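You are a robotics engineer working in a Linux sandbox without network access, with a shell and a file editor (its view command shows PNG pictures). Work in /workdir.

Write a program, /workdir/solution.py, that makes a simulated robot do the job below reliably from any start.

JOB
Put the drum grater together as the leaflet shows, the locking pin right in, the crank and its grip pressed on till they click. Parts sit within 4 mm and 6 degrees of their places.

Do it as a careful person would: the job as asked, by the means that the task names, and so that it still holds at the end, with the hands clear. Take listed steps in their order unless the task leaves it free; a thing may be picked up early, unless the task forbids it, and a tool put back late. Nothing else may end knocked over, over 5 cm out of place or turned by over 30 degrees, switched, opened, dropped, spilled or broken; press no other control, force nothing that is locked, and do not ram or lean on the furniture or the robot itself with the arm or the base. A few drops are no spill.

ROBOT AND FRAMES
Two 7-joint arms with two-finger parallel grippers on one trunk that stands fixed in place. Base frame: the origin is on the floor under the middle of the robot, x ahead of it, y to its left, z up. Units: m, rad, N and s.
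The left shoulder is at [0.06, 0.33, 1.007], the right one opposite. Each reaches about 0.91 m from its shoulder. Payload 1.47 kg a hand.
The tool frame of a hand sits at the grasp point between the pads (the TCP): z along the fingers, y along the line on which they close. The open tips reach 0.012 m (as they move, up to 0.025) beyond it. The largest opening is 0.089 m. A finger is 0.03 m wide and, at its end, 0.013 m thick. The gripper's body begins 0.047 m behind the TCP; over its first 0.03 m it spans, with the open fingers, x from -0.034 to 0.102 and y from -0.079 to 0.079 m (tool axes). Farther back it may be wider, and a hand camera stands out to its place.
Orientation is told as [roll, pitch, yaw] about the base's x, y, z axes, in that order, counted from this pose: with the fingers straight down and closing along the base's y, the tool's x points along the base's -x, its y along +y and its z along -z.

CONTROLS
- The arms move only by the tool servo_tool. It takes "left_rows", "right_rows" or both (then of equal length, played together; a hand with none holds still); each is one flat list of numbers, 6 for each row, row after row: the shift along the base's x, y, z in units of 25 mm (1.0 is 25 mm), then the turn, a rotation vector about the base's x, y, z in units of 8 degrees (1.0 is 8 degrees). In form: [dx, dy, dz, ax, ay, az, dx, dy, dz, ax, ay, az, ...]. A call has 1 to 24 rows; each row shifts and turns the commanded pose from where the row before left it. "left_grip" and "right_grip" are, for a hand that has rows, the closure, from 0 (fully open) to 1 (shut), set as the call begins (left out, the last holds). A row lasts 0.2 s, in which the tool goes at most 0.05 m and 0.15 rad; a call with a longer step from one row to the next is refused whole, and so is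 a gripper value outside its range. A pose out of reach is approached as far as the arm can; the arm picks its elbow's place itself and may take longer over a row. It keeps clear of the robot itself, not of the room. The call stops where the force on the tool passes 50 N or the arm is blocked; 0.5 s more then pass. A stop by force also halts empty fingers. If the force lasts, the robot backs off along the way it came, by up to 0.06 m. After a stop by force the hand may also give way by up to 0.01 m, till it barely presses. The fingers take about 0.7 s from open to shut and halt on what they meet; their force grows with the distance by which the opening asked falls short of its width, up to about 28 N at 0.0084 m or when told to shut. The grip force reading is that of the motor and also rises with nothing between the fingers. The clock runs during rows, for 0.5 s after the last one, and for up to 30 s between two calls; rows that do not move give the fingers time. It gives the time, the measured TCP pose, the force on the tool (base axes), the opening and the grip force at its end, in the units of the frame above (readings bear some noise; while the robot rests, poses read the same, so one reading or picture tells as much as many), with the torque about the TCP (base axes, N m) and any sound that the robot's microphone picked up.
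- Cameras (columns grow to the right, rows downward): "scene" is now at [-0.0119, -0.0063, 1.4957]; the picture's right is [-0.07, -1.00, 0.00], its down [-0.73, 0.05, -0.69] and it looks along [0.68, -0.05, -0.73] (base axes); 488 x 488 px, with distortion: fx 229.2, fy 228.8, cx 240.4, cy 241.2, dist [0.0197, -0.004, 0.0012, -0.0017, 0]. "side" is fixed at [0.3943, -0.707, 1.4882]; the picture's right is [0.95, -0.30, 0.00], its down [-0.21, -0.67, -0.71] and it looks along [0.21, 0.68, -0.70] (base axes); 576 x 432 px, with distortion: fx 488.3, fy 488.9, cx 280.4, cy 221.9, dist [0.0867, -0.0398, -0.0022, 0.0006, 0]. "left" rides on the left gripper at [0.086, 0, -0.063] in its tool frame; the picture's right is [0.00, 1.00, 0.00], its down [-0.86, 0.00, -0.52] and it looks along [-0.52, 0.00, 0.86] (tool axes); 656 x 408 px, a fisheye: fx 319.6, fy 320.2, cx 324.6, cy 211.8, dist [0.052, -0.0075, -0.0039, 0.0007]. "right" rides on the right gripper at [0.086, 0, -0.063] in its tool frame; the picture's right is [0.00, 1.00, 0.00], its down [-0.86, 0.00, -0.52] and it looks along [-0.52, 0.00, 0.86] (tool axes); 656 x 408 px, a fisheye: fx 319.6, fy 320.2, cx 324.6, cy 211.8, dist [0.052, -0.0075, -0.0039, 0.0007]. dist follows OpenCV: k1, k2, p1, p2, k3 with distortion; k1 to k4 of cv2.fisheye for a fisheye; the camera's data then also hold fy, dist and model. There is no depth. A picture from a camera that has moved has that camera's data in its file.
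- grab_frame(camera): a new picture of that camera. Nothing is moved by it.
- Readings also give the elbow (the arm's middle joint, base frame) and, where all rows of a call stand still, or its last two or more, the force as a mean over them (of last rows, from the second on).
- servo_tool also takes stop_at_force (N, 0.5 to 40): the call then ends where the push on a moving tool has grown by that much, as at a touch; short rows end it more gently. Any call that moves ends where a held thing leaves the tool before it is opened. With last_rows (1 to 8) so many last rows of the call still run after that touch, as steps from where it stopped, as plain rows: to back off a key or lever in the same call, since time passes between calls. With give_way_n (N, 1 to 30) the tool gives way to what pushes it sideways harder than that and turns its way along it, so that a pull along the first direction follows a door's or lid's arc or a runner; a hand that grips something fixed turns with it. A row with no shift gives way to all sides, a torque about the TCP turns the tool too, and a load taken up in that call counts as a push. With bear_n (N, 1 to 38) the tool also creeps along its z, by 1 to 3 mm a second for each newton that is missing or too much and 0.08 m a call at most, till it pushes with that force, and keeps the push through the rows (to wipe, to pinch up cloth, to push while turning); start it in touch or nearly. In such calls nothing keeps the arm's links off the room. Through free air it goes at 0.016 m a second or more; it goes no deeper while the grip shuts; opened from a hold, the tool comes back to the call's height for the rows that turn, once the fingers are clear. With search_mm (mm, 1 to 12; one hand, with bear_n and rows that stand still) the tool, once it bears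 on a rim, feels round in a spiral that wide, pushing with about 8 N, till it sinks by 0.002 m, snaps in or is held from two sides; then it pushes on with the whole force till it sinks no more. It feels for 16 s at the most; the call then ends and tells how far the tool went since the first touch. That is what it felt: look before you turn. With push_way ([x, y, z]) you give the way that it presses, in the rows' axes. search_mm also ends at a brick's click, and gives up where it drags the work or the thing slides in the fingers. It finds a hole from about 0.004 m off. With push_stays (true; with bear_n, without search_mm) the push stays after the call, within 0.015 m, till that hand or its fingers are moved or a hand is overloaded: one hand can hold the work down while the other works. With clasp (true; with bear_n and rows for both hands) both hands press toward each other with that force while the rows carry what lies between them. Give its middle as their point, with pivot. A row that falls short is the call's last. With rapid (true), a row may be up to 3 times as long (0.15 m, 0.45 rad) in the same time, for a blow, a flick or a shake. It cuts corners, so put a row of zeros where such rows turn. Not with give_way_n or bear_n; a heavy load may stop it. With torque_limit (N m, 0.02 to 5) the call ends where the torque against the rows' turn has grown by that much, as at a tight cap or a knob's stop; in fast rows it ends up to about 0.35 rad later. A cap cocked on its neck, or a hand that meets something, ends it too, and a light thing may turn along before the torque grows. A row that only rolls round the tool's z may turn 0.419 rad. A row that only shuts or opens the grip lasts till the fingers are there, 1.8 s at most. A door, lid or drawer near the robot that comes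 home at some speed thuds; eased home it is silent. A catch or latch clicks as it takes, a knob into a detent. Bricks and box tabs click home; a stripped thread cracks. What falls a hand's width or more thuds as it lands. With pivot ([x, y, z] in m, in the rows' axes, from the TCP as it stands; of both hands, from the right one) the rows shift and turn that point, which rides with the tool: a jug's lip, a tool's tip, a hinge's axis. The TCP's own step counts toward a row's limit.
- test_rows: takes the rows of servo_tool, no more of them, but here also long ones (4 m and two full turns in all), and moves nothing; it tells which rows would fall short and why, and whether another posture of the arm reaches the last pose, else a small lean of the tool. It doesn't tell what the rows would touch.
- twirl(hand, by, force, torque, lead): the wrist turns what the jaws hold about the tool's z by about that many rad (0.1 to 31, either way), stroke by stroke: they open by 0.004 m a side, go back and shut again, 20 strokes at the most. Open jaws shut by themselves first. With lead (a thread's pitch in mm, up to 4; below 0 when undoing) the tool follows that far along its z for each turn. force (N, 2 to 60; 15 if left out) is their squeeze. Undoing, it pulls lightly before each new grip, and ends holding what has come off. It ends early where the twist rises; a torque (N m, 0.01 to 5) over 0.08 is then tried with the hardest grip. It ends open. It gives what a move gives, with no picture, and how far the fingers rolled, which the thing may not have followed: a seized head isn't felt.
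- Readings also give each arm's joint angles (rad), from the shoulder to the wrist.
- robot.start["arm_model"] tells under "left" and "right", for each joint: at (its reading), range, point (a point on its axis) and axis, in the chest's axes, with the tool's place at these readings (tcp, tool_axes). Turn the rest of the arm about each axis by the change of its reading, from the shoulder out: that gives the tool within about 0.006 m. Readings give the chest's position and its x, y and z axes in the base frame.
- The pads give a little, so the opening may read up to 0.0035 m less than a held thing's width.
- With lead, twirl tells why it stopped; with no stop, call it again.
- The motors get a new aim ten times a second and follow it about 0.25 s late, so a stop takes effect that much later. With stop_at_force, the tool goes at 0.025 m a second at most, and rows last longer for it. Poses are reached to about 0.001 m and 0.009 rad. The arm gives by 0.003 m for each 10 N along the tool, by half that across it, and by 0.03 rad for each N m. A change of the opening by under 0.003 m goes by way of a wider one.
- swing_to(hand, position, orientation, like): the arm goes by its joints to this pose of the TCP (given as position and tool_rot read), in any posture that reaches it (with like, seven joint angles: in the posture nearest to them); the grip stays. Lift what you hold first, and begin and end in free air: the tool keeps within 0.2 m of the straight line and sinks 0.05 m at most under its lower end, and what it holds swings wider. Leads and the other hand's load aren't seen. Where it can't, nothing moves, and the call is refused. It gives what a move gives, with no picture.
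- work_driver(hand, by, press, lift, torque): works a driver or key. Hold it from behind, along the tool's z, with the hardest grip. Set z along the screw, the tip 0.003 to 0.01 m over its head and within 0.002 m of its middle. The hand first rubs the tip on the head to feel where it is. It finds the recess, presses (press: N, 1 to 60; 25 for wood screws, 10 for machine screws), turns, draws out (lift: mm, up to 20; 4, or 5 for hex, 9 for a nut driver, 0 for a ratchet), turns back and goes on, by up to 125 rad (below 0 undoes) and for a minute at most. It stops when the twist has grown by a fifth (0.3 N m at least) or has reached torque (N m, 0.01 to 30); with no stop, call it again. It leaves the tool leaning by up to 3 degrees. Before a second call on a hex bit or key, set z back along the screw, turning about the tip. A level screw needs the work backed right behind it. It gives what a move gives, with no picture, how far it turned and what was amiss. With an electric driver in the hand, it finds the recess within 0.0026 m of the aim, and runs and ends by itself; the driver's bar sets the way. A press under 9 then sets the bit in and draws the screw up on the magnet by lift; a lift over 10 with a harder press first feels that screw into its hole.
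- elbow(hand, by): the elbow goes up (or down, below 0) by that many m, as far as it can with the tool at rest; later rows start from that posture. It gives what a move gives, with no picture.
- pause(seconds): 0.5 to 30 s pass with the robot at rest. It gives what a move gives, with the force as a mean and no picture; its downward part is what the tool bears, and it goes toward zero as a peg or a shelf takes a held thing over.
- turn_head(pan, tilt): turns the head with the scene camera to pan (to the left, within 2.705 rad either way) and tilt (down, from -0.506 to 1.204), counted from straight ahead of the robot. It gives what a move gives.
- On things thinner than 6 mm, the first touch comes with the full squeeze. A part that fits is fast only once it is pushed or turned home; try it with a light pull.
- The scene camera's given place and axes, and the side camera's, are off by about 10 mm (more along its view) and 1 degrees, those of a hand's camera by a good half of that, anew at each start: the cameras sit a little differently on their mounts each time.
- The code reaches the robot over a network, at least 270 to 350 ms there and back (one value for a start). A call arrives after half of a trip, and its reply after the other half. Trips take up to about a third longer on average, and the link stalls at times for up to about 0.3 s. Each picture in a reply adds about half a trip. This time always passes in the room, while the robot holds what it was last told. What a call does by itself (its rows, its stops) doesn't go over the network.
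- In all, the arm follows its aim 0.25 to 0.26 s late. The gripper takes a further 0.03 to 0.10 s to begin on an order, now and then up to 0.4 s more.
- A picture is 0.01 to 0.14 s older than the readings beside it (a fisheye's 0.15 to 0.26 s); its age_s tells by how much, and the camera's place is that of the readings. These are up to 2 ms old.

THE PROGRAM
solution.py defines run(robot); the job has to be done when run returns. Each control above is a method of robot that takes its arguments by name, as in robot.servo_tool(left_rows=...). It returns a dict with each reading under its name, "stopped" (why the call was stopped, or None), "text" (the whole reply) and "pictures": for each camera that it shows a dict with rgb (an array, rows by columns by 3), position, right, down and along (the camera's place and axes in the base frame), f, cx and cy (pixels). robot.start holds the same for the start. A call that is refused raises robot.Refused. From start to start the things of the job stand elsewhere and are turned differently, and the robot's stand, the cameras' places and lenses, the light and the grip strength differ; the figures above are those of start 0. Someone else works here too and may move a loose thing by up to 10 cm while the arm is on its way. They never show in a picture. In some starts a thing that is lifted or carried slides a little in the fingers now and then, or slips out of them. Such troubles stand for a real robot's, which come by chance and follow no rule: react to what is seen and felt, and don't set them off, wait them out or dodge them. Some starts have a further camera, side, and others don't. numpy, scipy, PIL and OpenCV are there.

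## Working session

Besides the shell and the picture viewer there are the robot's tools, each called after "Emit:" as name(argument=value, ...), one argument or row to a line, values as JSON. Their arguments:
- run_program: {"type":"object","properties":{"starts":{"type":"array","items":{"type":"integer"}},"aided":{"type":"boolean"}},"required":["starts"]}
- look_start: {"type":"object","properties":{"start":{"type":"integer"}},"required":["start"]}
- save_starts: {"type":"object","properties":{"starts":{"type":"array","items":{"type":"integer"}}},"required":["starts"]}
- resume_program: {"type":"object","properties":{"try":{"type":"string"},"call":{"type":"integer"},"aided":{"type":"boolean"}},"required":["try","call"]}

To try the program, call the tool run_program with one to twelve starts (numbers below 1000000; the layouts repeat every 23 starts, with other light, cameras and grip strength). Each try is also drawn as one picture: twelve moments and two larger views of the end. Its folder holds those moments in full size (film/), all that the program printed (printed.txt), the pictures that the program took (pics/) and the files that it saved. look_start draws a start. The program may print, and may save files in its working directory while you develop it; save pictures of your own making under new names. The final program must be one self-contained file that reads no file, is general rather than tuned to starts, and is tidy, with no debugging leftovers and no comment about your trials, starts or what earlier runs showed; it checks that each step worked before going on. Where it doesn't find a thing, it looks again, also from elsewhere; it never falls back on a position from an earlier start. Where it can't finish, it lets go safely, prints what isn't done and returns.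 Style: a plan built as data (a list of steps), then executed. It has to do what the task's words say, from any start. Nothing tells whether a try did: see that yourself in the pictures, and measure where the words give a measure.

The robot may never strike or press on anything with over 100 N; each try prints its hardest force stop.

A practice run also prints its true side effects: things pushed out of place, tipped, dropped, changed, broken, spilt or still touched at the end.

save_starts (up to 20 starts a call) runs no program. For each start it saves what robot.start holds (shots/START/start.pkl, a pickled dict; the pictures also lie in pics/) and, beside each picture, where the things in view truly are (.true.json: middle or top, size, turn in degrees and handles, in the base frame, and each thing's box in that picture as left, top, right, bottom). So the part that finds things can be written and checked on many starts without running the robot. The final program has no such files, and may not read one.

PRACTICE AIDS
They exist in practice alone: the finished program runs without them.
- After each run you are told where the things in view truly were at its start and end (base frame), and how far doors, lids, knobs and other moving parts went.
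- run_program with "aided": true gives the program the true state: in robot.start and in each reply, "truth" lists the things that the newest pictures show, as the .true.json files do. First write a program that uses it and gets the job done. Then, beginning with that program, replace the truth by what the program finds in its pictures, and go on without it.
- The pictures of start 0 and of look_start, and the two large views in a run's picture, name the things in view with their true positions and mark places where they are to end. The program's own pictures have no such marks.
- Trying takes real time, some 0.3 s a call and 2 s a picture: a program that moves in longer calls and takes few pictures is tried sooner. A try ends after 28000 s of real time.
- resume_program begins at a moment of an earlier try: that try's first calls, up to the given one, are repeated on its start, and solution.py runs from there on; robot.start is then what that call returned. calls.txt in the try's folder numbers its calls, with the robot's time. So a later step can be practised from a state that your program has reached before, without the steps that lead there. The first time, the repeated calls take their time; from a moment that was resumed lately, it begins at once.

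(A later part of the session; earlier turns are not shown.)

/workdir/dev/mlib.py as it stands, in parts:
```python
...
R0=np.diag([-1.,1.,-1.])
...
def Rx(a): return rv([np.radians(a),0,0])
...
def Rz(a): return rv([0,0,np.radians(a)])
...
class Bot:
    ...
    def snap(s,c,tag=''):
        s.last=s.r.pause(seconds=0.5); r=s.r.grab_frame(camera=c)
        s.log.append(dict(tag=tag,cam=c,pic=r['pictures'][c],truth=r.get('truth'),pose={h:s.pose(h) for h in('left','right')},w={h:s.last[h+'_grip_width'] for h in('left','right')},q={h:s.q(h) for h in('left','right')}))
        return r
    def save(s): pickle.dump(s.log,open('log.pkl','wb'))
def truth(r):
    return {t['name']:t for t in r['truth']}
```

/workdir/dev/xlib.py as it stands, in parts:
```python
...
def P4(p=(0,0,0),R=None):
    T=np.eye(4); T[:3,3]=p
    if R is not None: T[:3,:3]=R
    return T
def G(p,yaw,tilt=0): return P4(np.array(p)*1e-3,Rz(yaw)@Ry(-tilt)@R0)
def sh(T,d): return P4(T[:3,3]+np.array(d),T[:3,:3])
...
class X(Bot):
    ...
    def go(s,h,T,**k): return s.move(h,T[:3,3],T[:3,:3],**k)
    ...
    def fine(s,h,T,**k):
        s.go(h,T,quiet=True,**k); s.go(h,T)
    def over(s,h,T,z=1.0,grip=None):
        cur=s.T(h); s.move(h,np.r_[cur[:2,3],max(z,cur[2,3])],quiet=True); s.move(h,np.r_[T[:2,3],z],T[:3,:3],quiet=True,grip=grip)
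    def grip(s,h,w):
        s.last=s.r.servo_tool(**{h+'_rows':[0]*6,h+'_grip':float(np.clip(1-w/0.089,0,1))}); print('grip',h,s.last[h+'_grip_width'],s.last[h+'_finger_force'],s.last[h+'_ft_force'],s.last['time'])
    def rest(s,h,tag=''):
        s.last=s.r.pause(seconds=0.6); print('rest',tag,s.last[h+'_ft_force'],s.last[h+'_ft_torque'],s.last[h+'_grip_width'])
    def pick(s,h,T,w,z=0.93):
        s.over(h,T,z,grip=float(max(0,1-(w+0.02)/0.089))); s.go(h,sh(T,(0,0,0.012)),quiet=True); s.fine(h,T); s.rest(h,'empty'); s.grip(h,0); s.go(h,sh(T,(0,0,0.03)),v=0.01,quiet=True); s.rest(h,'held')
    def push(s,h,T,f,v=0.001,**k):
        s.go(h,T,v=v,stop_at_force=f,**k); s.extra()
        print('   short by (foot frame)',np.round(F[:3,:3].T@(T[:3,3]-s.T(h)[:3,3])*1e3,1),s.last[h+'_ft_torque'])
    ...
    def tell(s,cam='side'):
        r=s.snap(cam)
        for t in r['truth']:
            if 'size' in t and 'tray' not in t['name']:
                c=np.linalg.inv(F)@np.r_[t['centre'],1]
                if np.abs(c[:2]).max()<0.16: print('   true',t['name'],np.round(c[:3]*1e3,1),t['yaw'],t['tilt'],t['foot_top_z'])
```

```bash
cd /workdir; cat runs/007*/printed.txt | cut -c1-190; tail -1 runs/007*/calls.txt
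```

```text
/workdir/runs/007_start11 True
left at [0.4189 0.0501 1.0003] err [-1.1  0.1  0.3] 0.37 q [ 1.32 -0.08 -0.64  2.02 -0.05  1.2  -0.86] F [0.2, 0.6, -0.5] w 0.0886 t 3.4
right at [ 0.4179 -0.0818  1.0285] err [-2.1 -1.8 -1.5] 0.18 q [ 0.74 -0.36 -0.4   2.4   0.77  0.94  1.49] F [-0.6, -0.9, -1.5] w 0.0891 t 12.2
grip left 0.0295 0.1 [0.3, 0.1, -0.3] 15.7
left at [0.4213 0.0497 0.9997] err [ 1.3 -0.3 -0.3] 0.49 q [ 1.32 -0.08 -0.65  2.01 -0.04  1.19 -2.45] F [0.0, -0.2, 1.3] w 0.0295 t 22.9
right at [ 0.4214 -0.3513  1.0502] err [ 1.4 -1.3  0.2] 0.31 q [ 1.34 -0.9  -0.92  2.13 -0.67  1.64 -2.55] F [0.0, 0.2, 0.3] w 0.0891 t 33.5
left at [ 0.5046 -0.0472  0.7844] err [0.9 0.  0.4] 0.41 q [ 1.13  0.67 -0.51  1.74  0.42  0.84 -2.55] F [-0.8, 0.3, -0.5] w 0.0675 t 40.1
rest empty [-0.6, -0.4, 0.3] [0.02, 0.0, 0.0] 0.0675
grip left 0.0503 27.1 [-1.6, 0.0, 3.0] 43.4
stopped stopped in row 3 (left hand): the held thing left the tool; the commanded pose is now the measured one
rest held [-0.3, -0.3, 0.1] [0.03, 0.0, -0.03] 0.0
stopped stopped in row 16 (left hand): the force on the tool changed by as much as was asked; the commanded pose now lies on the row's line, as far along as the tool got
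left at [ 0.5077 -0.0481  0.8081] err [ 4.  -0.9 24.1] 0.75 q [ 1.13  0.63 -0.5   1.73  0.38  0.87 -2.53] F [0.2, 0.1, 1.0] w 0.0 t 51.1
   > stopped in row 16 (left hand): the force on the tool changed by as much as was asked; the commanded pose now lies on the row's line, as far along as the tool got
   short by (foot frame) [ -1.5  -3.8 -24.1] [0.03, -0.02, 0.01]
grip left 0.0698 0.1 [0.3, -0.7, 0.2] 52.9
   true grater foot [-1.9 -2.7 22. ] -81.0 0 [0.74, 0.784]
left at [0.6773 0.3143 0.7941] err [ 0.3 -0.2  0.1] 0.34 q [ 0.55  0.83 -0.69  1.53  0.59  1.   -2.5 ] F [0.1, 0.5, -0.4] w 0.076 t 64.3
rest empty [0.0, 0.8, -0.1] [0.0, -0.01, 0.05] 0.076
grip left 0.0555 27.9 [-0.3, -0.5, 2.8] 67.8
rest held [-0.4, -0.3, -0.1] [0.01, 0.0, 0.02] 0.0555
left at [0.4914 0.0341 0.8143] err [0.4 0.3 0.3] 0.31 q [ 1.13  0.44 -0.56  2.01  0.33  0.78 -2.61] F [1.2, 0.7, -0.3] w 0.0555 t 78.3
stopped stopped in row 6 (left hand): the force on the tool changed by as much as was asked; the commanded pose now lies on the row's line, as far along as the tool got
left at [0.4914 0.034  0.81  ] err [ 0.4  0.2 12. ] 0.23 q [ 1.13  0.45 -0.56  2.01  0.33  0.77 -2.61] F [0.8, -0.5, 0.3] w 0.0555 t 82.2
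   > stopped in row 6 (left hand): the force on the tool changed by as much as was asked; the commanded pose now lies on the row's line, as far along as the tool got
   short by (foot frame) [  0.1  -0.4 -12. ] [0.04, 0.01, -0.02]
grip left 0.0699 0.1 [0.3, -1.1, -0.3] 83.5
   true grater foot [-1.9 -2.7 22. ] -81.0 0 [0.74, 0.784]
   true catch tub [-60.5  -1.7  41. ] -82.0 0 [0.756, 0.806]
left at [0.4635 0.3637 0.8338] err [ 0.5  0.1 -0.2] 0.33 q [ 0.91  0.01 -0.99  2.46  0.02  0.67 -2.01] F [0.5, 0.0, 0.4] w 0.0502 t 94.0
rest empty [0.5, -0.3, -0.3] [0.0, 0.02, -0.03] 0.0502
grip left 0.0301 28.1 [0.0, -0.3, -0.6] 97.0
rest held [0.2, 0.2, -1.6] [0.02, 0.02, 0.0] 0.0301
left at [ 0.5042 -0.0467  0.8821] err [0.5 0.5 0.1] 0.28 q [ 1.14  0.51 -0.53  1.68  0.29  1.03 -2.47] F [0.4, 1.0, -2.3] w 0.0301 t 108.2
stopped stopped in row 9 (left hand): the force on the tool changed by as much as was asked; the commanded pose now lies on the row's line, as far along as the tool got
left at [ 0.5049 -0.0449  0.8718] err [ 1.2  2.3 35.8] 0.36 q [ 1.13  0.52 -0.52  1.68  0.29  1.02 -2.48] F [0.1, -0.5, -1.5] w 0.0301 t 112.7
   > stopped in row 9 (left hand): the force on the tool changed by as much as was asked; the commanded pose now lies on the row's line, as far along as the tool got
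   short by (foot frame) [  2.1  -1.5 -35.8] [0.0, 0.05, -0.02]
grip left 0.0497 0.0 [0.0, -0.1, 0.0] 114.0
   true grater foot [-1.9 -2.7 22. ] -81.0 0 [0.74, 0.784]
   true catch tub [-60.5  -1.7  41. ] -82.0 0 [0.756, 0.806]
   true grater column [22.4 -2.5 64. ] 99.0 0 [0.756, 0.852]
right at [ 0.6269 -0.3576  0.8649] err [-0.6  0.4 -1.1] 0.23 q [ 2.2  -0.79 -2.    1.72 -0.79  1.17 -1.74] F [-0.5, 0.7, -0.7] w 0.064 t 127.3
rest empty [0.0, -0.6, -0.2] [0.01, 0.01, -0.03] 0.064
grip right 0.0439 27.4 [0.1, 0.0, -0.2] 130.9
rest held [0.0, 0.3, -1.0] [-0.02, 0.0, 0.01] 0.0439
right at [ 0.5042 -0.0463  0.9809] err [ 0.5  0.9 -1.1] 0.34 q [ 2.58 -0.68 -1.66  1.73 -0.69  1.39 -2.26] F [-0.3, 0.1, -1.1] w 0.0439 t 140.2
stopped stopped in row 8 (right hand): the force on the tool changed by as much as was asked; the commanded pose now lies on the row's line, as far along as the tool got
right at [ 0.5023 -0.0458  0.9693] err [-1.4  1.4 37.3] 0.41 q [ 2.58 -0.69 -1.68  1.75 -0.7   1.37 -2.25] F [-0.7, -0.4, 0.1] w 0.0439 t 144.5
   > stopped in row 8 (right hand): the force on the tool changed by as much as was asked; the commanded pose now lies on the row's line, as far along as the tool got
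   short by (foot frame) [  1.6   1.2 -37.3] [-0.06, 0.07, -0.04]
grip right 0.0604 0.1 [-0.5, 0.6, -0.7] 145.9
   true grater foot [-1.9 -2.7 22. ] -81.0 0 [0.74, 0.784]
   true catch tub [-60.5  -1.7  41. ] -82.0 0 [0.756, 0.806]
   true grater column [22.4 -2.5 64. ] 99.0 0 [0.756, 0.852]
   true grater housing [ 21.4  -2.3 140. ] -81.0 0 [0.82, 0.94]
89 151.4 s servo_tool
```

```bash
cd /workdir; python3 - <<'E'
import pickle,cv2,numpy as np
L=pickle.load(open('runs/007_start11/log.pkl','rb'))
ims=[(255*(l['pic']['rgb']/255)**.7).astype(np.uint8) for l in L if l['cam']!='side']
print([l['tag'] for l in L if l['cam']!='side'])
ims=ims[1:]
cv2.imwrite('pics/a.png',np.vstack([np.hstack(ims[i:i+2]) for i in (0,2,4)])[:,:,::-1])
E
```

```text
['hand', 'hand', 'fingers', 'hand', 'tub', 'column', 'housing']
```

View /workdir/pics/a.png

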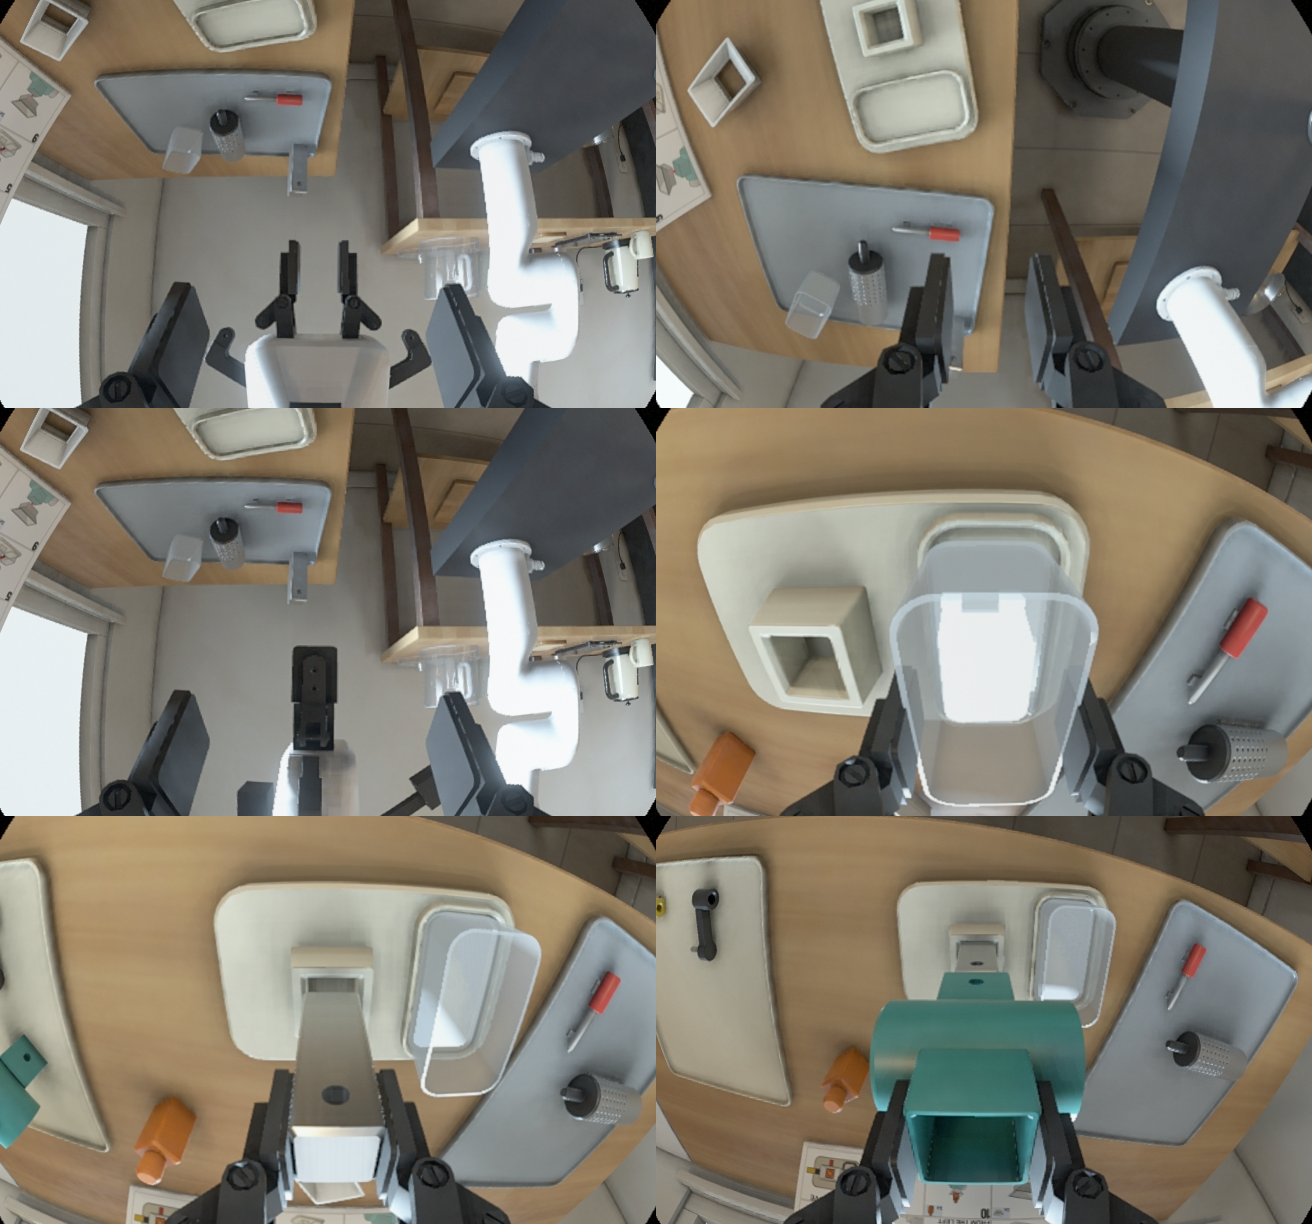

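```bash
cd /workdir; cat > dev/e4.py <<'E'
import time
def run(robot):
    b=X(robot); t=truth(robot.start)['grater foot']; t0=time.time()
    Ff=P4(t['centre'][:2]+[0.74],Rz(t['yaw']))
    b.go('right',P4((0.4,-0.4,1.08),R0))
    for yaw,dx in((90,0),(180,-8)):
        g=Ff@G((24+dx,0,42),yaw); h='left'
        b.over(h,g,0.9,grip=0.2); b.go(h,sh(g,(0,0,0.012)),quiet=True); b.go(h,g); b.grip(h,0); b.rest(h,'shut')
        for k in range(4):
            b.last=robot.servo_tool(left_rows=[0,0,0.06,0,0,0]*2+[0]*18); print(b.last['stopped'],b.last['left_position'],b.last['left_ft_force'],b.last['left_ft_torque'],b.last['left_grip_width'])
            if b.last['stopped']: break
        r=b.snap('side'); t=truth(r)['grater foot']; print(t)
        if b.last['left_grip_width']>0.03: b.go(h,g,v=0.004)
        b.grip(h,0.07)
    print('real',time.time()-t0,time.strftime('%X'))
E
cat dev/kin.py dev/mlib.py dev/armblob.py dev/xlib.py dev/e4.py > solution.py
```

```text
(no output)
```

Emit:
run_program(
  starts=[11,12,4],
  aided=true,
)

```text
start 11: the program ran to its end; ended at 51 s after 29 calls; force stops 0; side effects: none; picture: runs/008_start11/film.png
truly, at the start (base frame, m): grater foot middle [0.5, -0.023, 0.762], turned -81.0 degrees; catch tub middle [0.677, 0.314, 0.769], turned -35.0 degrees; grater column middle [0.463, 0.363, 0.792], turned 161.0 degrees; grater housing middle [0.628, -0.358, 0.804], turned -145.0 degrees; locking pin middle [0.486, 0.187, 0.752], turned -97.0 degrees; grater drum middle [0.572, 0.258, 0.767], turned 3.0 degrees; feed hopper middle [0.703, -0.018, 0.757], turned -150.0 degrees; food pusher middle [0.667, -0.178, 0.781], turned 128.0 degrees; grater crank middle [0.5, -0.368, 0.756], turned -1.0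 degrees; crank grip middle [0.477, -0.465, 0.756], turned 89.0 degrees; drum tray middle [0.587, 0.251, 0.746], turned -97.0 degrees; crank tray middle [0.593, -0.407, 0.746], turned -91.0 degrees
truly, at the end (base frame, m): grater foot middle [0.5, -0.022, 0.762], turned -81.0 degrees; catch tub middle [0.677, 0.314, 0.769], turned -35.0 degrees; grater column middle [0.463, 0.363, 0.792], turned 161.0 degrees; grater housing middle [0.628, -0.358, 0.804], turned -145.0 degrees; locking pin middle [0.486, 0.187, 0.752], turned -97.0 degrees; grater drum middle [0.572, 0.258, 0.767], turned 3.0 degrees; feed hopper middle [0.703, -0.018, 0.757], turned -150.0 degrees; food pusher middle [0.667, -0.178, 0.781], turned 128.0 degrees; grater crank middle [0.5, -0.368, 0.756], turned -1.0 degrees; crank grip middle [0.477, -0.465, 0.756], turned 89.0 degrees; drum tray middle [0.587, 0.251, 0.746], turned -97.0 degrees; crank tray middle [0.593, -0.407, 0.746], turned -91.0 degrees; grater leaflet middle [0.925, -0.063, 0.873], turned -84.0 degrees
right at [ 0.3992 -0.3989  1.0815] err [-0.8  1.1  1.5] 0.24 q [ 1.08 -0.83 -0.82  2.1  -0.57  1.66 -2.75] F [-0.7, -0.5, -0.1] w 0.0891 t 2.0
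left at [ 0.5041 -0.0477  0.7828] err [ 0.3 -1.   0.8] 0.21 q [ 1.34  0.78 -0.77  1.72  0.66  0.92 -2.68] F [0.3, -0.7, 0.3] w 0.0709 t 9.6
grip left 0.051 27.5 [-0.5, 3.3, -0.3] 11.6
rest shut [-1.6, 2.5, 1.6] [0.29, -0.06, 0.4] 0.0505
None [0.5041, -0.0475, 0.7831] [0.5, -0.4, -5.0] [0.3, -0.17, 0.19] 0.0505
None [0.504, -0.0475, 0.7832] [3.1, -2.3, -12.0] [-0.16, -0.24, 0.16] 0.0505
None [0.5018, -0.047, 0.7838] [0.4, -0.3, -18.3] [-0.03, -0.05, -0.17] 0.0505
None [0.5027, -0.0464, 0.7871] [-0.5, 0.4, -17.7] [-0.04, 0.0, 0.01] 0.0505
{'name': 'grater foot', 'centre': [0.499, -0.022, 0.764], 'size': [0.2, 0.13, 0.044], 'yaw': -81.0, 'tilt': 1, 'foot_top_z': [0.74, 0.788]}
left at [ 0.5031 -0.0471  0.7854] err [-0.7 -0.4  3.4] 0.36 q [ 1.35  0.78 -0.78  1.72  0.66  0.93 -2.68] F [-3.6, 2.0, -12.5] w 0.0499 t 23.8
grip left 0.0698 0.1 [0.4, -0.1, -0.5] 26.8
left at [ 0.5024 -0.0385  0.7803] err [-0.1  0.3 -1.7] 0.39 q [ 1.49  0.92 -1.    1.73  0.91  1.03 -1.26] F [0.4, 1.4, 0.0] w 0.0707 t 34.5
grip left 0.0512 28.4 [-4.6, 0.8, 2.7] 36.4
rest shut [-3.0, 1.0, 0.5] [-0.14, -0.17, 0.02] 0.0512
None [0.5016, -0.0388, 0.7813] [-3.3, -0.2, -1.1] [0.13, -0.33, 0.09] 0.0508
None [0.5017, -0.0387, 0.7815] [1.2, -4.1, -9.8] [0.04, -0.2, 0.12] 0.0508
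None [0.5013, -0.0385, 0.7817] [3.4, -2.5, -12.6] [0.02, -0.17, -0.01] 0.0508
None [0.4999, -0.0374, 0.7832] [-0.4, -0.6, -18.2] [-0.01, 0.02, -0.05] 0.0508
{'name': 'grater foot', 'centre': [0.497, -0.021, 0.762], 'size': [0.2, 0.13, 0.044], 'yaw': -81.0, 'tilt': 0, 'foot_top_z': [0.74, 0.784]}
left at [ 0.5025 -0.0391  0.7856] err [-0.  -0.3  3.6] 0.29 q [ 1.5   0.91 -1.01  1.72  0.89  1.04 -1.25] F [-5.5, 3.1, -11.0] w 0.0502 t 48.3
grip left 0.0702 0.0 [-0.5, -0.4, 0.8] 50.6
real 72.94666790962219 08:27:55

start 12: the program ran to its end; ended at 47 s after 29 calls; force stops 0; side effects: none; picture: runs/008_start12/film.png
truly, at the start (base frame, m): grater foot middle [0.57, -0.101, 0.762], turned -99.0 degrees; catch tub middle [0.766, 0.262, 0.769], turned -9.0 degrees; grater column middle [0.546, 0.238, 0.792], turned -9.0 degrees; grater housing middle [0.732, 0.004, 0.8], turned -50.0 degrees; locking pin middle [0.589, 0.161, 0.752], turned -76.0 degrees; grater drum middle [0.644, 0.258, 0.767], turned 74.0 degrees; feed hopper middle [0.741, -0.142, 0.757], turned -68.0 degrees; food pusher middle [0.59, -0.446, 0.785], turned 97.0 degrees; grater crank middle [0.53, -0.365, 0.756], turned -1.0 degrees; crank grip middle [0.508, -0.462, 0.756], turned 87.0 degrees; drum tray middle [0.66, 0.257, 0.746], turned -76.0 degrees; crank tray middle [0.624, -0.403, 0.746], turned -91.0 degrees
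truly, at the end (base frame, m): grater foot middle [0.568, -0.099, 0.762], turned -99.0 degrees; catch tub middle [0.766, 0.262, 0.769], turned -9.0 degrees; grater column middle [0.546, 0.238, 0.792], turned -9.0 degrees; grater housing middle [0.732, 0.004, 0.8], turned -50.0 degrees; locking pin middle [0.589, 0.161, 0.752], turned -76.0 degrees; grater drum middle [0.644, 0.258, 0.767], turned 74.0 degrees; feed hopper middle [0.741, -0.142, 0.757], turned -68.0 degrees; food pusher middle [0.59, -0.446, 0.785], turned 97.0 degrees; grater crank middle [0.53, -0.365, 0.756], turned -1.0 degrees; crank grip middle [0.508, -0.462, 0.756], turned 87.0 degrees; crank tray middle [0.624, -0.403, 0.746], turned -91.0 degrees; drum tray middle [0.66, 0.257, 0.746], turned -76.0 degrees; grater leaflet middle [0.975, -0.037, 0.873], turned -92.0 degrees
right at [ 0.4009 -0.3992  1.0793] err [ 0.9  0.8 -0.7] 0.21 q [ 1.29 -1.01 -0.86  2.08 -0.72  1.79 -2.6 ] F [-0.1, -0.5, 0.0] w 0.0888 t 1.3
left at [ 0.5657 -0.1255  0.7814] err [-0.5 -0.8 -0.6] 0.31 q [ 0.88  0.97 -0.24  1.14  0.23  1.06 -2.67] F [0.4, 0.7, 0.2] w 0.0707 t 8.7
grip left 0.051 27.6 [-0.2, 1.2, -0.6] 10.6
rest shut [0.4, 0.1, 0.8] [0.4, 0.11, 0.02] 0.051
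None [0.5658, -0.1251, 0.782] [0.9, -2.4, -5.3] [0.28, 0.09, -0.01] 0.051
None [0.5656, -0.125, 0.7822] [3.3, -3.7, -9.5] [0.02, -0.12, 0.13] 0.051
None [0.5646, -0.1244, 0.7827] [3.7, -4.5, -14.4] [-0.15, -0.12, -0.2] 0.051
None [0.5648, -0.1241, 0.7875] [-1.3, 0.8, -14.7] [-0.01, 0.13, 0.01] 0.0497
{'name': 'grater foot', 'centre': [0.568, -0.099, 0.762], 'size': [0.2, 0.13, 0.044], 'yaw': -99.0, 'tilt': 0, 'foot_top_z': [0.74, 0.784]}
left at [ 0.5647 -0.124   0.7876] err [-1.5  0.7  5.6] 0.21 q [ 0.87  0.95 -0.24  1.15  0.22  1.06 -2.67] F [-6.6, 3.1, -6.3] w 0.0497 t 22.2
grip left 0.0693 0.0 [0.3, -0.3, -0.2] 23.9
left at [ 0.5678 -0.1155  0.7829] err [0.3 1.3 0.9] 0.12 q [ 1.    0.99 -0.47  1.17  0.45  1.08 -1.22] F [0.7, -0.8, 0.7] w 0.0715 t 31.2
grip left 0.0508 27.7 [-2.6, 1.4, -0.5] 33.1
rest shut [-2.0, 1.4, 1.5] [0.21, 0.45, 0.01] 0.0507
None [0.5663, -0.1154, 0.7835] [-3.4, -1.5, -2.8] [-0.26, -0.22, 0.18] 0.0507
None [0.5662, -0.1155, 0.7833] [-2.7, -0.9, -9.1] [-0.06, -0.12, 0.25] 0.0507
None [0.5662, -0.1155, 0.7835] [1.4, -4.2, -14.5] [-0.05, 0.03, 0.1] 0.0507
None [0.5661, -0.1152, 0.7836] [0.6, -3.4, -15.8] [-0.13, -0.01, 0.05] 0.0507
{'name': 'grater foot', 'centre': [0.568, -0.099, 0.762], 'size': [0.2, 0.13, 0.044], 'yaw': -99.0, 'tilt': 0, 'foot_top_z': [0.74, 0.784]}
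left at [ 0.566  -0.1152  0.7838] err [-1.5  1.6  1.8] 0.34 q [ 1.    0.99 -0.47  1.17  0.44  1.09 -1.21] F [-2.9, -1.7, -13.5] w 0.0507 t 44.5
grip left 0.0698 0.1 [-0.9, -0.3, 0.1] 46.5
real 72.51430535316467 08:27:54

start 4: the program ran to its end; ended at 45 s after 27 calls; force stops 0; side effects: none; picture: runs/008_start4/film.png
truly, at the start (base frame, m): grater foot middle [0.627, -0.129, 0.762], turned -83.0 degrees; catch tub middle [0.788, 0.0, 0.765], turned 154.0 degrees; grater column middle [0.491, 0.181, 0.792], turned 171.0 degrees; grater housing middle [0.784, -0.141, 0.8], turned 162.0 degrees; locking pin middle [0.54, 0.137, 0.752], turned -96.0 degrees; grater drum middle [0.625, 0.209, 0.767], turned 53.0 degrees; feed hopper middle [0.681, -0.407, 0.761], turned 173.0 degrees; food pusher middle [0.742, -0.507, 0.785], turned -10.0 degrees; grater crank middle [0.554, -0.363, 0.756], turned -5.0 degrees; crank grip middle [0.525, -0.458, 0.756], turned 85.0 degrees; crank tray middle [0.645, -0.408, 0.746], turned -95.0 degrees; drum tray middle [0.639, 0.202, 0.746], turned -96.0 degrees
truly, at the end (base frame, m): grater foot middle [0.627, -0.129, 0.762], turned -83.0 degrees; catch tub middle [0.788, 0.0, 0.765], turned 154.0 degrees; grater column middle [0.491, 0.181, 0.792], turned 171.0 degrees; grater housing middle [0.784, -0.141, 0.8], turned 162.0 degrees; locking pin middle [0.54, 0.137, 0.752], turned -96.0 degrees; grater drum middle [0.625, 0.209, 0.767], turned 53.0 degrees; feed hopper middle [0.681, -0.407, 0.761], turned 173.0 degrees; food pusher middle [0.742, -0.507, 0.785], turned -10.0 degrees; grater crank middle [0.554, -0.363, 0.756], turned -5.0 degrees; crank grip middle [0.525, -0.458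, 0.756], turned 85.0 degrees; crank tray middle [0.645, -0.408, 0.746], turned -95.0 degrees; drum tray middle [0.639, 0.202, 0.746], turned -96.0 degrees; grater leaflet middle [0.993, -0.008, 0.873], turned -93.0 degrees
right at [ 0.3989 -0.3979  1.079 ] err [-1.1  2.1 -1. ] 0.42 q [-1.31 -0.73  0.76  2.13  0.48  1.58  2.45] F [-1.0, 0.2, -0.1] w 0.0889 t 1.5
left at [ 0.6126 -0.1322  0.8554] err [-17.3  20.6  73.4] 0.72 q [ 0.69  1.22  0.04  0.45 -0.04  1.46 -2.32] F [-0.2, -0.6, -0.1] w 0.0706 t 8.4
grip left 0.0 19.7 [0.4, -0.1, 0.0] 10.9
rest shut [-0.1, 0.5, 0.0] [-0.02, -0.01, -0.01] 0.0
None [0.6132, -0.131, 0.8583] [0.6, -0.1, -0.1] [0.01, -0.02, 0.02] 0.0
None [0.6135, -0.1298, 0.8606] [0.1, -0.4, -0.4] [0.06, 0.02, -0.02] 0.0
None [0.6135, -0.1298, 0.8606] [-0.4, 0.9, 1.2] [0.04, -0.01, 0.03] 0.0
None [0.6132, -0.1295, 0.8637] [-0.5, 0.7, 0.2] [-0.01, -0.01, 0.01] 0.0
{'name': 'grater foot', 'centre': [0.627, -0.129, 0.762], 'size': [0.2, 0.13, 0.044], 'yaw': -83.0, 'tilt': 0, 'foot_top_z': [0.74, 0.784]}
grip left 0.0705 0.1 [0.8, 0.4, 0.3] 23.3
left at [ 0.6152 -0.1312  0.8456] err [-13.7  13.7  63.6] 52.08 q [ 0.7   1.25 -0.05  0.41  0.04  1.46 -1.67] F [-0.1, 0.3, 0.5] w 0.0705 t 29.5
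grip left 0.0004 18.0 [0.0, 0.2, 0.4] 31.1
rest shut [-0.1, 0.1, 0.0] [0.0, -0.02, 0.0] 0.0004
None [0.615, -0.131, 0.8499] [-0.3, 0.2, -0.5] [0.01, 0.02, -0.02] 0.0004
None [0.6149, -0.1309, 0.8532] [-1.0, 0.1, -0.7] [-0.01, 0.0, -0.04] 0.0004
None [0.6139, -0.1309, 0.8546] [0.9, -1.1, -0.6] [-0.02, 0.05, 0.01] 0.0004
None [0.6143, -0.1312, 0.8578] [0.1, 0.1, -0.7] [0.0, 0.0, -0.03] 0.0004
{'name': 'grater foot', 'centre': [0.627, -0.129, 0.762], 'size': [0.2, 0.13, 0.044], 'yaw': -83.0, 'tilt': 0, 'foot_top_z': [0.74, 0.784]}
grip left 0.0706 0.0 [-0.7, -0.2, 0.1] 44.5
real 61.138439416885376 08:27:46
```

```bash
cd /workdir; for d in runs/00[89]* runs/010*; do echo $d; cat $d/printed.txt | cut -c1-190; done
```

```text
runs/008_start11
right at [ 0.3992 -0.3989  1.0815] err [-0.8  1.1  1.5] 0.24 q [ 1.08 -0.83 -0.82  2.1  -0.57  1.66 -2.75] F [-0.7, -0.5, -0.1] w 0.0891 t 2.0
left at [ 0.5041 -0.0477  0.7828] err [ 0.3 -1.   0.8] 0.21 q [ 1.34  0.78 -0.77  1.72  0.66  0.92 -2.68] F [0.3, -0.7, 0.3] w 0.0709 t 9.6
grip left 0.051 27.5 [-0.5, 3.3, -0.3] 11.6
rest shut [-1.6, 2.5, 1.6] [0.29, -0.06, 0.4] 0.0505
None [0.5041, -0.0475, 0.7831] [0.5, -0.4, -5.0] [0.3, -0.17, 0.19] 0.0505
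None [0.504, -0.0475, 0.7832] [3.1, -2.3, -12.0] [-0.16, -0.24, 0.16] 0.0505
None [0.5018, -0.047, 0.7838] [0.4, -0.3, -18.3] [-0.03, -0.05, -0.17] 0.0505
None [0.5027, -0.0464, 0.7871] [-0.5, 0.4, -17.7] [-0.04, 0.0, 0.01] 0.0505
{'name': 'grater foot', 'centre': [0.499, -0.022, 0.764], 'size': [0.2, 0.13, 0.044], 'yaw': -81.0, 'tilt': 1, 'foot_top_z': [0.74, 0.788]}
left at [ 0.5031 -0.0471  0.7854] err [-0.7 -0.4  3.4] 0.36 q [ 1.35  0.78 -0.78  1.72  0.66  0.93 -2.68] F [-3.6, 2.0, -12.5] w 0.0499 t 23.8
grip left 0.0698 0.1 [0.4, -0.1, -0.5] 26.8
left at [ 0.5024 -0.0385  0.7803] err [-0.1  0.3 -1.7] 0.39 q [ 1.49  0.92 -1.    1.73  0.91  1.03 -1.26] F [0.4, 1.4, 0.0] w 0.0707 t 34.5
grip left 0.0512 28.4 [-4.6, 0.8, 2.7] 36.4
rest shut [-3.0, 1.0, 0.5] [-0.14, -0.17, 0.02] 0.0512
None [0.5016, -0.0388, 0.7813] [-3.3, -0.2, -1.1] [0.13, -0.33, 0.09] 0.0508
None [0.5017, -0.0387, 0.7815] [1.2, -4.1, -9.8] [0.04, -0.2, 0.12] 0.0508
None [0.5013, -0.0385, 0.7817] [3.4, -2.5, -12.6] [0.02, -0.17, -0.01] 0.0508
None [0.4999, -0.0374, 0.7832] [-0.4, -0.6, -18.2] [-0.01, 0.02, -0.05] 0.0508
{'name': 'grater foot', 'centre': [0.497, -0.021, 0.762], 'size': [0.2, 0.13, 0.044], 'yaw': -81.0, 'tilt': 0, 'foot_top_z': [0.74, 0.784]}
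left at [ 0.5025 -0.0391  0.7856] err [-0.  -0.3  3.6] 0.29 q [ 1.5   0.91 -1.01  1.72  0.89  1.04 -1.25] F [-5.5, 3.1, -11.0] w 0.0502 t 48.3
grip left 0.0702 0.0 [-0.5, -0.4, 0.8] 50.6
real 72.94666790962219 08:27:55
runs/008_start12
right at [ 0.4009 -0.3992  1.0793] err [ 0.9  0.8 -0.7] 0.21 q [ 1.29 -1.01 -0.86  2.08 -0.72  1.79 -2.6 ] F [-0.1, -0.5, 0.0] w 0.0888 t 1.3
left at [ 0.5657 -0.1255  0.7814] err [-0.5 -0.8 -0.6] 0.31 q [ 0.88  0.97 -0.24  1.14  0.23  1.06 -2.67] F [0.4, 0.7, 0.2] w 0.0707 t 8.7
grip left 0.051 27.6 [-0.2, 1.2, -0.6] 10.6
rest shut [0.4, 0.1, 0.8] [0.4, 0.11, 0.02] 0.051
None [0.5658, -0.1251, 0.782] [0.9, -2.4, -5.3] [0.28, 0.09, -0.01] 0.051
None [0.5656, -0.125, 0.7822] [3.3, -3.7, -9.5] [0.02, -0.12, 0.13] 0.051
None [0.5646, -0.1244, 0.7827] [3.7, -4.5, -14.4] [-0.15, -0.12, -0.2] 0.051
None [0.5648, -0.1241, 0.7875] [-1.3, 0.8, -14.7] [-0.01, 0.13, 0.01] 0.0497
{'name': 'grater foot', 'centre': [0.568, -0.099, 0.762], 'size': [0.2, 0.13, 0.044], 'yaw': -99.0, 'tilt': 0, 'foot_top_z': [0.74, 0.784]}
left at [ 0.5647 -0.124   0.7876] err [-1.5  0.7  5.6] 0.21 q [ 0.87  0.95 -0.24  1.15  0.22  1.06 -2.67] F [-6.6, 3.1, -6.3] w 0.0497 t 22.2
grip left 0.0693 0.0 [0.3, -0.3, -0.2] 23.9
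left at [ 0.5678 -0.1155  0.7829] err [0.3 1.3 0.9] 0.12 q [ 1.    0.99 -0.47  1.17  0.45  1.08 -1.22] F [0.7, -0.8, 0.7] w 0.0715 t 31.2
grip left 0.0508 27.7 [-2.6, 1.4, -0.5] 33.1
rest shut [-2.0, 1.4, 1.5] [0.21, 0.45, 0.01] 0.0507
None [0.5663, -0.1154, 0.7835] [-3.4, -1.5, -2.8] [-0.26, -0.22, 0.18] 0.0507
None [0.5662, -0.1155, 0.7833] [-2.7, -0.9, -9.1] [-0.06, -0.12, 0.25] 0.0507
None [0.5662, -0.1155, 0.7835] [1.4, -4.2, -14.5] [-0.05, 0.03, 0.1] 0.0507
None [0.5661, -0.1152, 0.7836] [0.6, -3.4, -15.8] [-0.13, -0.01, 0.05] 0.0507
{'name': 'grater foot', 'centre': [0.568, -0.099, 0.762], 'size': [0.2, 0.13, 0.044], 'yaw': -99.0, 'tilt': 0, 'foot_top_z': [0.74, 0.784]}
left at [ 0.566  -0.1152  0.7838] err [-1.5  1.6  1.8] 0.34 q [ 1.    0.99 -0.47  1.17  0.44  1.09 -1.21] F [-2.9, -1.7, -13.5] w 0.0507 t 44.5
grip left 0.0698 0.1 [-0.9, -0.3, 0.1] 46.5
real 72.51430535316467 08:27:54
runs/008_start4
right at [ 0.3989 -0.3979  1.079 ] err [-1.1  2.1 -1. ] 0.42 q [-1.31 -0.73  0.76  2.13  0.48  1.58  2.45] F [-1.0, 0.2, -0.1] w 0.0889 t 1.5
left at [ 0.6126 -0.1322  0.8554] err [-17.3  20.6  73.4] 0.72 q [ 0.69  1.22  0.04  0.45 -0.04  1.46 -2.32] F [-0.2, -0.6, -0.1] w 0.0706 t 8.4
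grip left 0.0 19.7 [0.4, -0.1, 0.0] 10.9
rest shut [-0.1, 0.5, 0.0] [-0.02, -0.01, -0.01] 0.0
None [0.6132, -0.131, 0.8583] [0.6, -0.1, -0.1] [0.01, -0.02, 0.02] 0.0
None [0.6135, -0.1298, 0.8606] [0.1, -0.4, -0.4] [0.06, 0.02, -0.02] 0.0
None [0.6135, -0.1298, 0.8606] [-0.4, 0.9, 1.2] [0.04, -0.01, 0.03] 0.0
None [0.6132, -0.1295, 0.8637] [-0.5, 0.7, 0.2] [-0.01, -0.01, 0.01] 0.0
{'name': 'grater foot', 'centre': [0.627, -0.129, 0.762], 'size': [0.2, 0.13, 0.044], 'yaw': -83.0, 'tilt': 0, 'foot_top_z': [0.74, 0.784]}
grip left 0.0705 0.1 [0.8, 0.4, 0.3] 23.3
left at [ 0.6152 -0.1312  0.8456] err [-13.7  13.7  63.6] 52.08 q [ 0.7   1.25 -0.05  0.41  0.04  1.46 -1.67] F [-0.1, 0.3, 0.5] w 0.0705 t 29.5
grip left 0.0004 18.0 [0.0, 0.2, 0.4] 31.1
rest shut [-0.1, 0.1, 0.0] [0.0, -0.02, 0.0] 0.0004
None [0.615, -0.131, 0.8499] [-0.3, 0.2, -0.5] [0.01, 0.02, -0.02] 0.0004
None [0.6149, -0.1309, 0.8532] [-1.0, 0.1, -0.7] [-0.01, 0.0, -0.04] 0.0004
None [0.6139, -0.1309, 0.8546] [0.9, -1.1, -0.6] [-0.02, 0.05, 0.01] 0.0004
None [0.6143, -0.1312, 0.8578] [0.1, 0.1, -0.7] [0.0, 0.0, -0.03] 0.0004
{'name': 'grater foot', 'centre': [0.627, -0.129, 0.762], 'size': [0.2, 0.13, 0.044], 'yaw': -83.0, 'tilt': 0, 'foot_top_z': [0.74, 0.784]}
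grip left 0.0706 0.0 [-0.7, -0.2, 0.1] 44.5
real 61.138439416885376 08:27:46
runs/010*cat: 'runs/010*/printed.txt': No such file or directory
```

```bash
cd /workdir
sed -i 's/^F=P4.*/F=P4((0.4971,-0.0219,0.74),Rz(-81.1))/' dev/xlib.py
cat > dev/e5.py <<'E'
def run(robot):
    b=X(robot); h='left'
    pin=P4((0.4865,0.1875,0.7515),Rz(-7)); g=G((-35,0,21.5),0,13)
    b.pick(h,pin@g,0.015,0.9); t=L(24,-15,95.5)@P4(R=Rz(90))@g
    b.over(h,sh(t,-0.06*ey),0.92); b.fine(h,sh(t,-0.052*ey)); b.snap(h,'pin')
    for d in(-0.03,-0.01,0.0,0.004):
        b.push(h,sh(t,d*ey),10,v=0.002); b.rest(h)
    b.grip(h,0.035); b.go(h,sh(t,-0.05*ey)); b.snap(h,'pin'); b.tell()
    drum=P4((0.5727,0.2585,0.767),Rz(-97)); g=G((-63,0,8),0,0)
    b.pick(h,drum@g,0.046,0.95); t=L(24.3,0,146.5)@g
    b.over(h,sh(t,-0.13*ex),0.95); b.fine(h,sh(t,-0.12*ex)); b.snap(h,'drum')
    for d in(-0.075,-0.04,-0.02,-0.005,0.004):
        b.push(h,sh(t,d*ex),10,v=0.003); b.rest(h)
    b.tell()
    h='right'
    cr=P4((0.4995,-0.3673,0.7555),Rz(-91.3)@Rx(90)); g=P4((-0.0048,0.015,-0.003),Rx(-90)@Rz(90)@R0)
    b.pick(h,cr@g,0.011,0.9); t=L(93,0,146.5)@P4(R=Rx(90))@P4((0,0,-0.031))@g
    b.over(h,sh(t,0.04*ex),0.95); b.fine(h,sh(t,0.03*ex)); b.snap(h,'crank')
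    for d in(0.015,0.008,0.004,0,-0.004):
        b.push(h,sh(t,d*ex),25,v=0.001); b.rest(h); print(b.last['left_ft_force'])
    b.snap(h,'crank'); b.tell()
    b.save()
E
cat dev/kin.py dev/mlib.py dev/armblob.py dev/xlib.py dev/e5.py > solution.py
```

```text
(no output)
```

Emit:
resume_program(
  try="007_start11",
  call=89,
  aided=true,
)

```text
start 11: the program ran to its end; ended at 281 s after 86 calls; force stops 0; side effects: grater drum is still touched; grater crank is still touched; picture: runs/009_start11/film.png
truly, at the start (base frame, m): grater foot middle [0.5, -0.023, 0.762], turned -81.0 degrees; catch tub middle [0.677, 0.314, 0.769], turned -35.0 degrees; grater column middle [0.463, 0.363, 0.792], turned 161.0 degrees; grater housing middle [0.628, -0.358, 0.804], turned -145.0 degrees; locking pin middle [0.486, 0.187, 0.752], turned -97.0 degrees; grater drum middle [0.572, 0.258, 0.767], turned 3.0 degrees; feed hopper middle [0.703, -0.018, 0.757], turned -150.0 degrees; food pusher middle [0.667, -0.178, 0.781], turned 128.0 degrees; grater crank middle [0.5, -0.368, 0.756], turned -1.0 degrees; crank grip middle [0.477, -0.465, 0.756], turned 89.0 degrees; drum tray middle [0.587, 0.251, 0.746], turned -97.0 degrees; crank tray middle [0.593, -0.407, 0.746], turned -91.0 degrees
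truly, at the end (base frame, m): grater foot middle [0.498, -0.022, 0.762], turned -81.0 degrees; catch tub middle [0.49, 0.036, 0.781], turned -82.0 degrees; grater column middle [0.502, -0.046, 0.804], turned 99.0 degrees; grater housing middle [0.502, -0.046, 0.88], turned -81.0 degrees; locking pin middle [0.16, 0.149, 0.054], turned -175.0 degrees; grater drum middle [0.503, -0.044, 0.886], turned 1.0 degrees; feed hopper middle [0.703, -0.018, 0.757], turned -150.0 degrees; food pusher middle [0.667, -0.178, 0.781], turned 128.0 degrees; grater crank middle [0.544, -0.109, 0.886], turned 9.0 degrees; crank grip middle [0.477, -0.465, 0.756], turned 88.0 degrees; drum tray middle [0.587, 0.251, 0.746], turned -97.0 degrees; crank tray middle [0.593, -0.407, 0.746], turned -91.0 degrees; grater leaflet middle [0.925, -0.063, 0.873], turned -84.0 degrees
e grater foot [ 0.2  0.9 22. ] -81.0 0 [0.74, 0.784]
   true catch tub [-58.5   1.   41. ] -82.0 0 [0.756, 0.806]
   true grater column [26.5  0.8 65. ] 99.0 3 [0.756, 0.853]
   true grater housing [ 28.7   1.5 141. ] -81.0 2 [0.819, 0.942]
   true grater drum [ 27.5   0.6 147. ] 55.0 90 [0.863, 0.91]
right at [ 0.5027 -0.3635  0.7707] err [ 0.1 -0.9  0.2] 0.41 q [ 1.75 -1.09 -1.74  2.24 -1.27  1.15 -2.38] F [0.4, 0.8, 0.2] w 0.0312 t 242.9
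rest empty [-0.9, 0.6, 0.1] [-0.05, 0.0, -0.01] 0.0312
grip right 0.0115 27.3 [-0.1, 0.3, 0.3] 245.8
rest held [-0.4, -0.1, -0.5] [0.0, -0.01, 0.0] 0.0115
right at [ 0.5488 -0.1334  0.9018] err [-0.2  0.   0.3] 0.52 q [ 2.4  -0.9  -1.67  1.84 -0.92  1.33 -2.31] F [0.7, 0.1, -1.0] w 0.0115 t 254.8
right at [ 0.5464 -0.1202  0.9012] err [-0.3 -1.6 -0.3] 0.34 q [ 2.43 -0.9  -1.67  1.84 -0.93  1.32 -2.29] F [1.2, 0.2, -2.6] w 0.0115 t 260.6
   short by (foot frame) [-1.5  0.5  0.3] [-0.02, -0.07, 0.05]
rest  [1.2, 0.1, -3.5] [-0.03, -0.09, -0.02] 0.0115
[-1.9, 4.7, 0.4]
right at [ 0.5451 -0.1116  0.9015] err [-0.5  0.1  0. ] 0.32 q [ 2.45 -0.89 -1.68  1.83 -0.93  1.32 -2.27] F [1.3, 0.0, -3.9] w 0.0115 t 264.7
   short by (foot frame) [0.2 0.5 0. ] [-0.05, -0.15, 0.02]
rest  [0.6, 0.1, -4.2] [0.01, -0.1, 0.04] 0.0115
[-0.7, 3.9, 0.8]
right at [ 0.5454 -0.109   0.9009] err [ 0.4 -1.3 -0.6] 0.33 q [ 2.46 -0.9  -1.68  1.82 -0.93  1.33 -2.27] F [2.3, -2.7, -2.4] w 0.0115 t 267.8
   > heard: snap
   short by (foot frame) [-1.3 -0.2  0.6] [0.0, -0.08, 0.01]
rest  [1.4, -2.7, -3.6] [0.04, -0.08, 0.04] 0.0115
[-2.0, 6.0, 1.2]
right at [ 0.5457 -0.1067  0.901 ] err [ 1.4 -2.9 -0.5] 0.31 q [ 2.48 -0.9  -1.69  1.81 -0.93  1.33 -2.27] F [2.8, -8.7, -1.5] w 0.0115 t 271.3
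   short by (foot frame) [-3.1 -0.9  0.5] [-0.06, -0.05, 0.06]
rest  [2.7, -8.6, -2.4] [-0.07, -0.08, 0.11] 0.0115
[-2.2, 8.5, 0.7]
right at [ 0.5457 -0.1035  0.9007] err [ 2.  -3.7 -0.8] 0.52 q [ 2.49 -0.9  -1.7   1.81 -0.93  1.34 -2.26] F [5.0, -13.5, -2.3] w 0.0115 t 275.3
   short by (foot frame) [-3.9 -1.4  0.8] [-0.26, 0.01, 0.13]
rest  [5.2, -13.0, -2.4] [-0.25, 0.0, 0.07] 0.0115
[-5.8, 12.9, -0.9]
   true grater foot [ 0.2  0.9 22. ] -81.0 0 [0.74, 0.784]
   true catch tub [-58.3   1.9  41. ] -82.0 0 [0.756, 0.806]
   true grater column [24.6  1.1 64. ] 99.0 0 [0.756, 0.852]
   true grater housing [ 24.6   1.1 140. ] -81.0 0 [0.82, 0.94]
   true grater drum [ 22.7   2.4 146. ] 2.0 90 [0.863, 0.909]
   true grater crank [ 93.3  32.9 146. ] 9.0 90 [0.874, 0.898]
```

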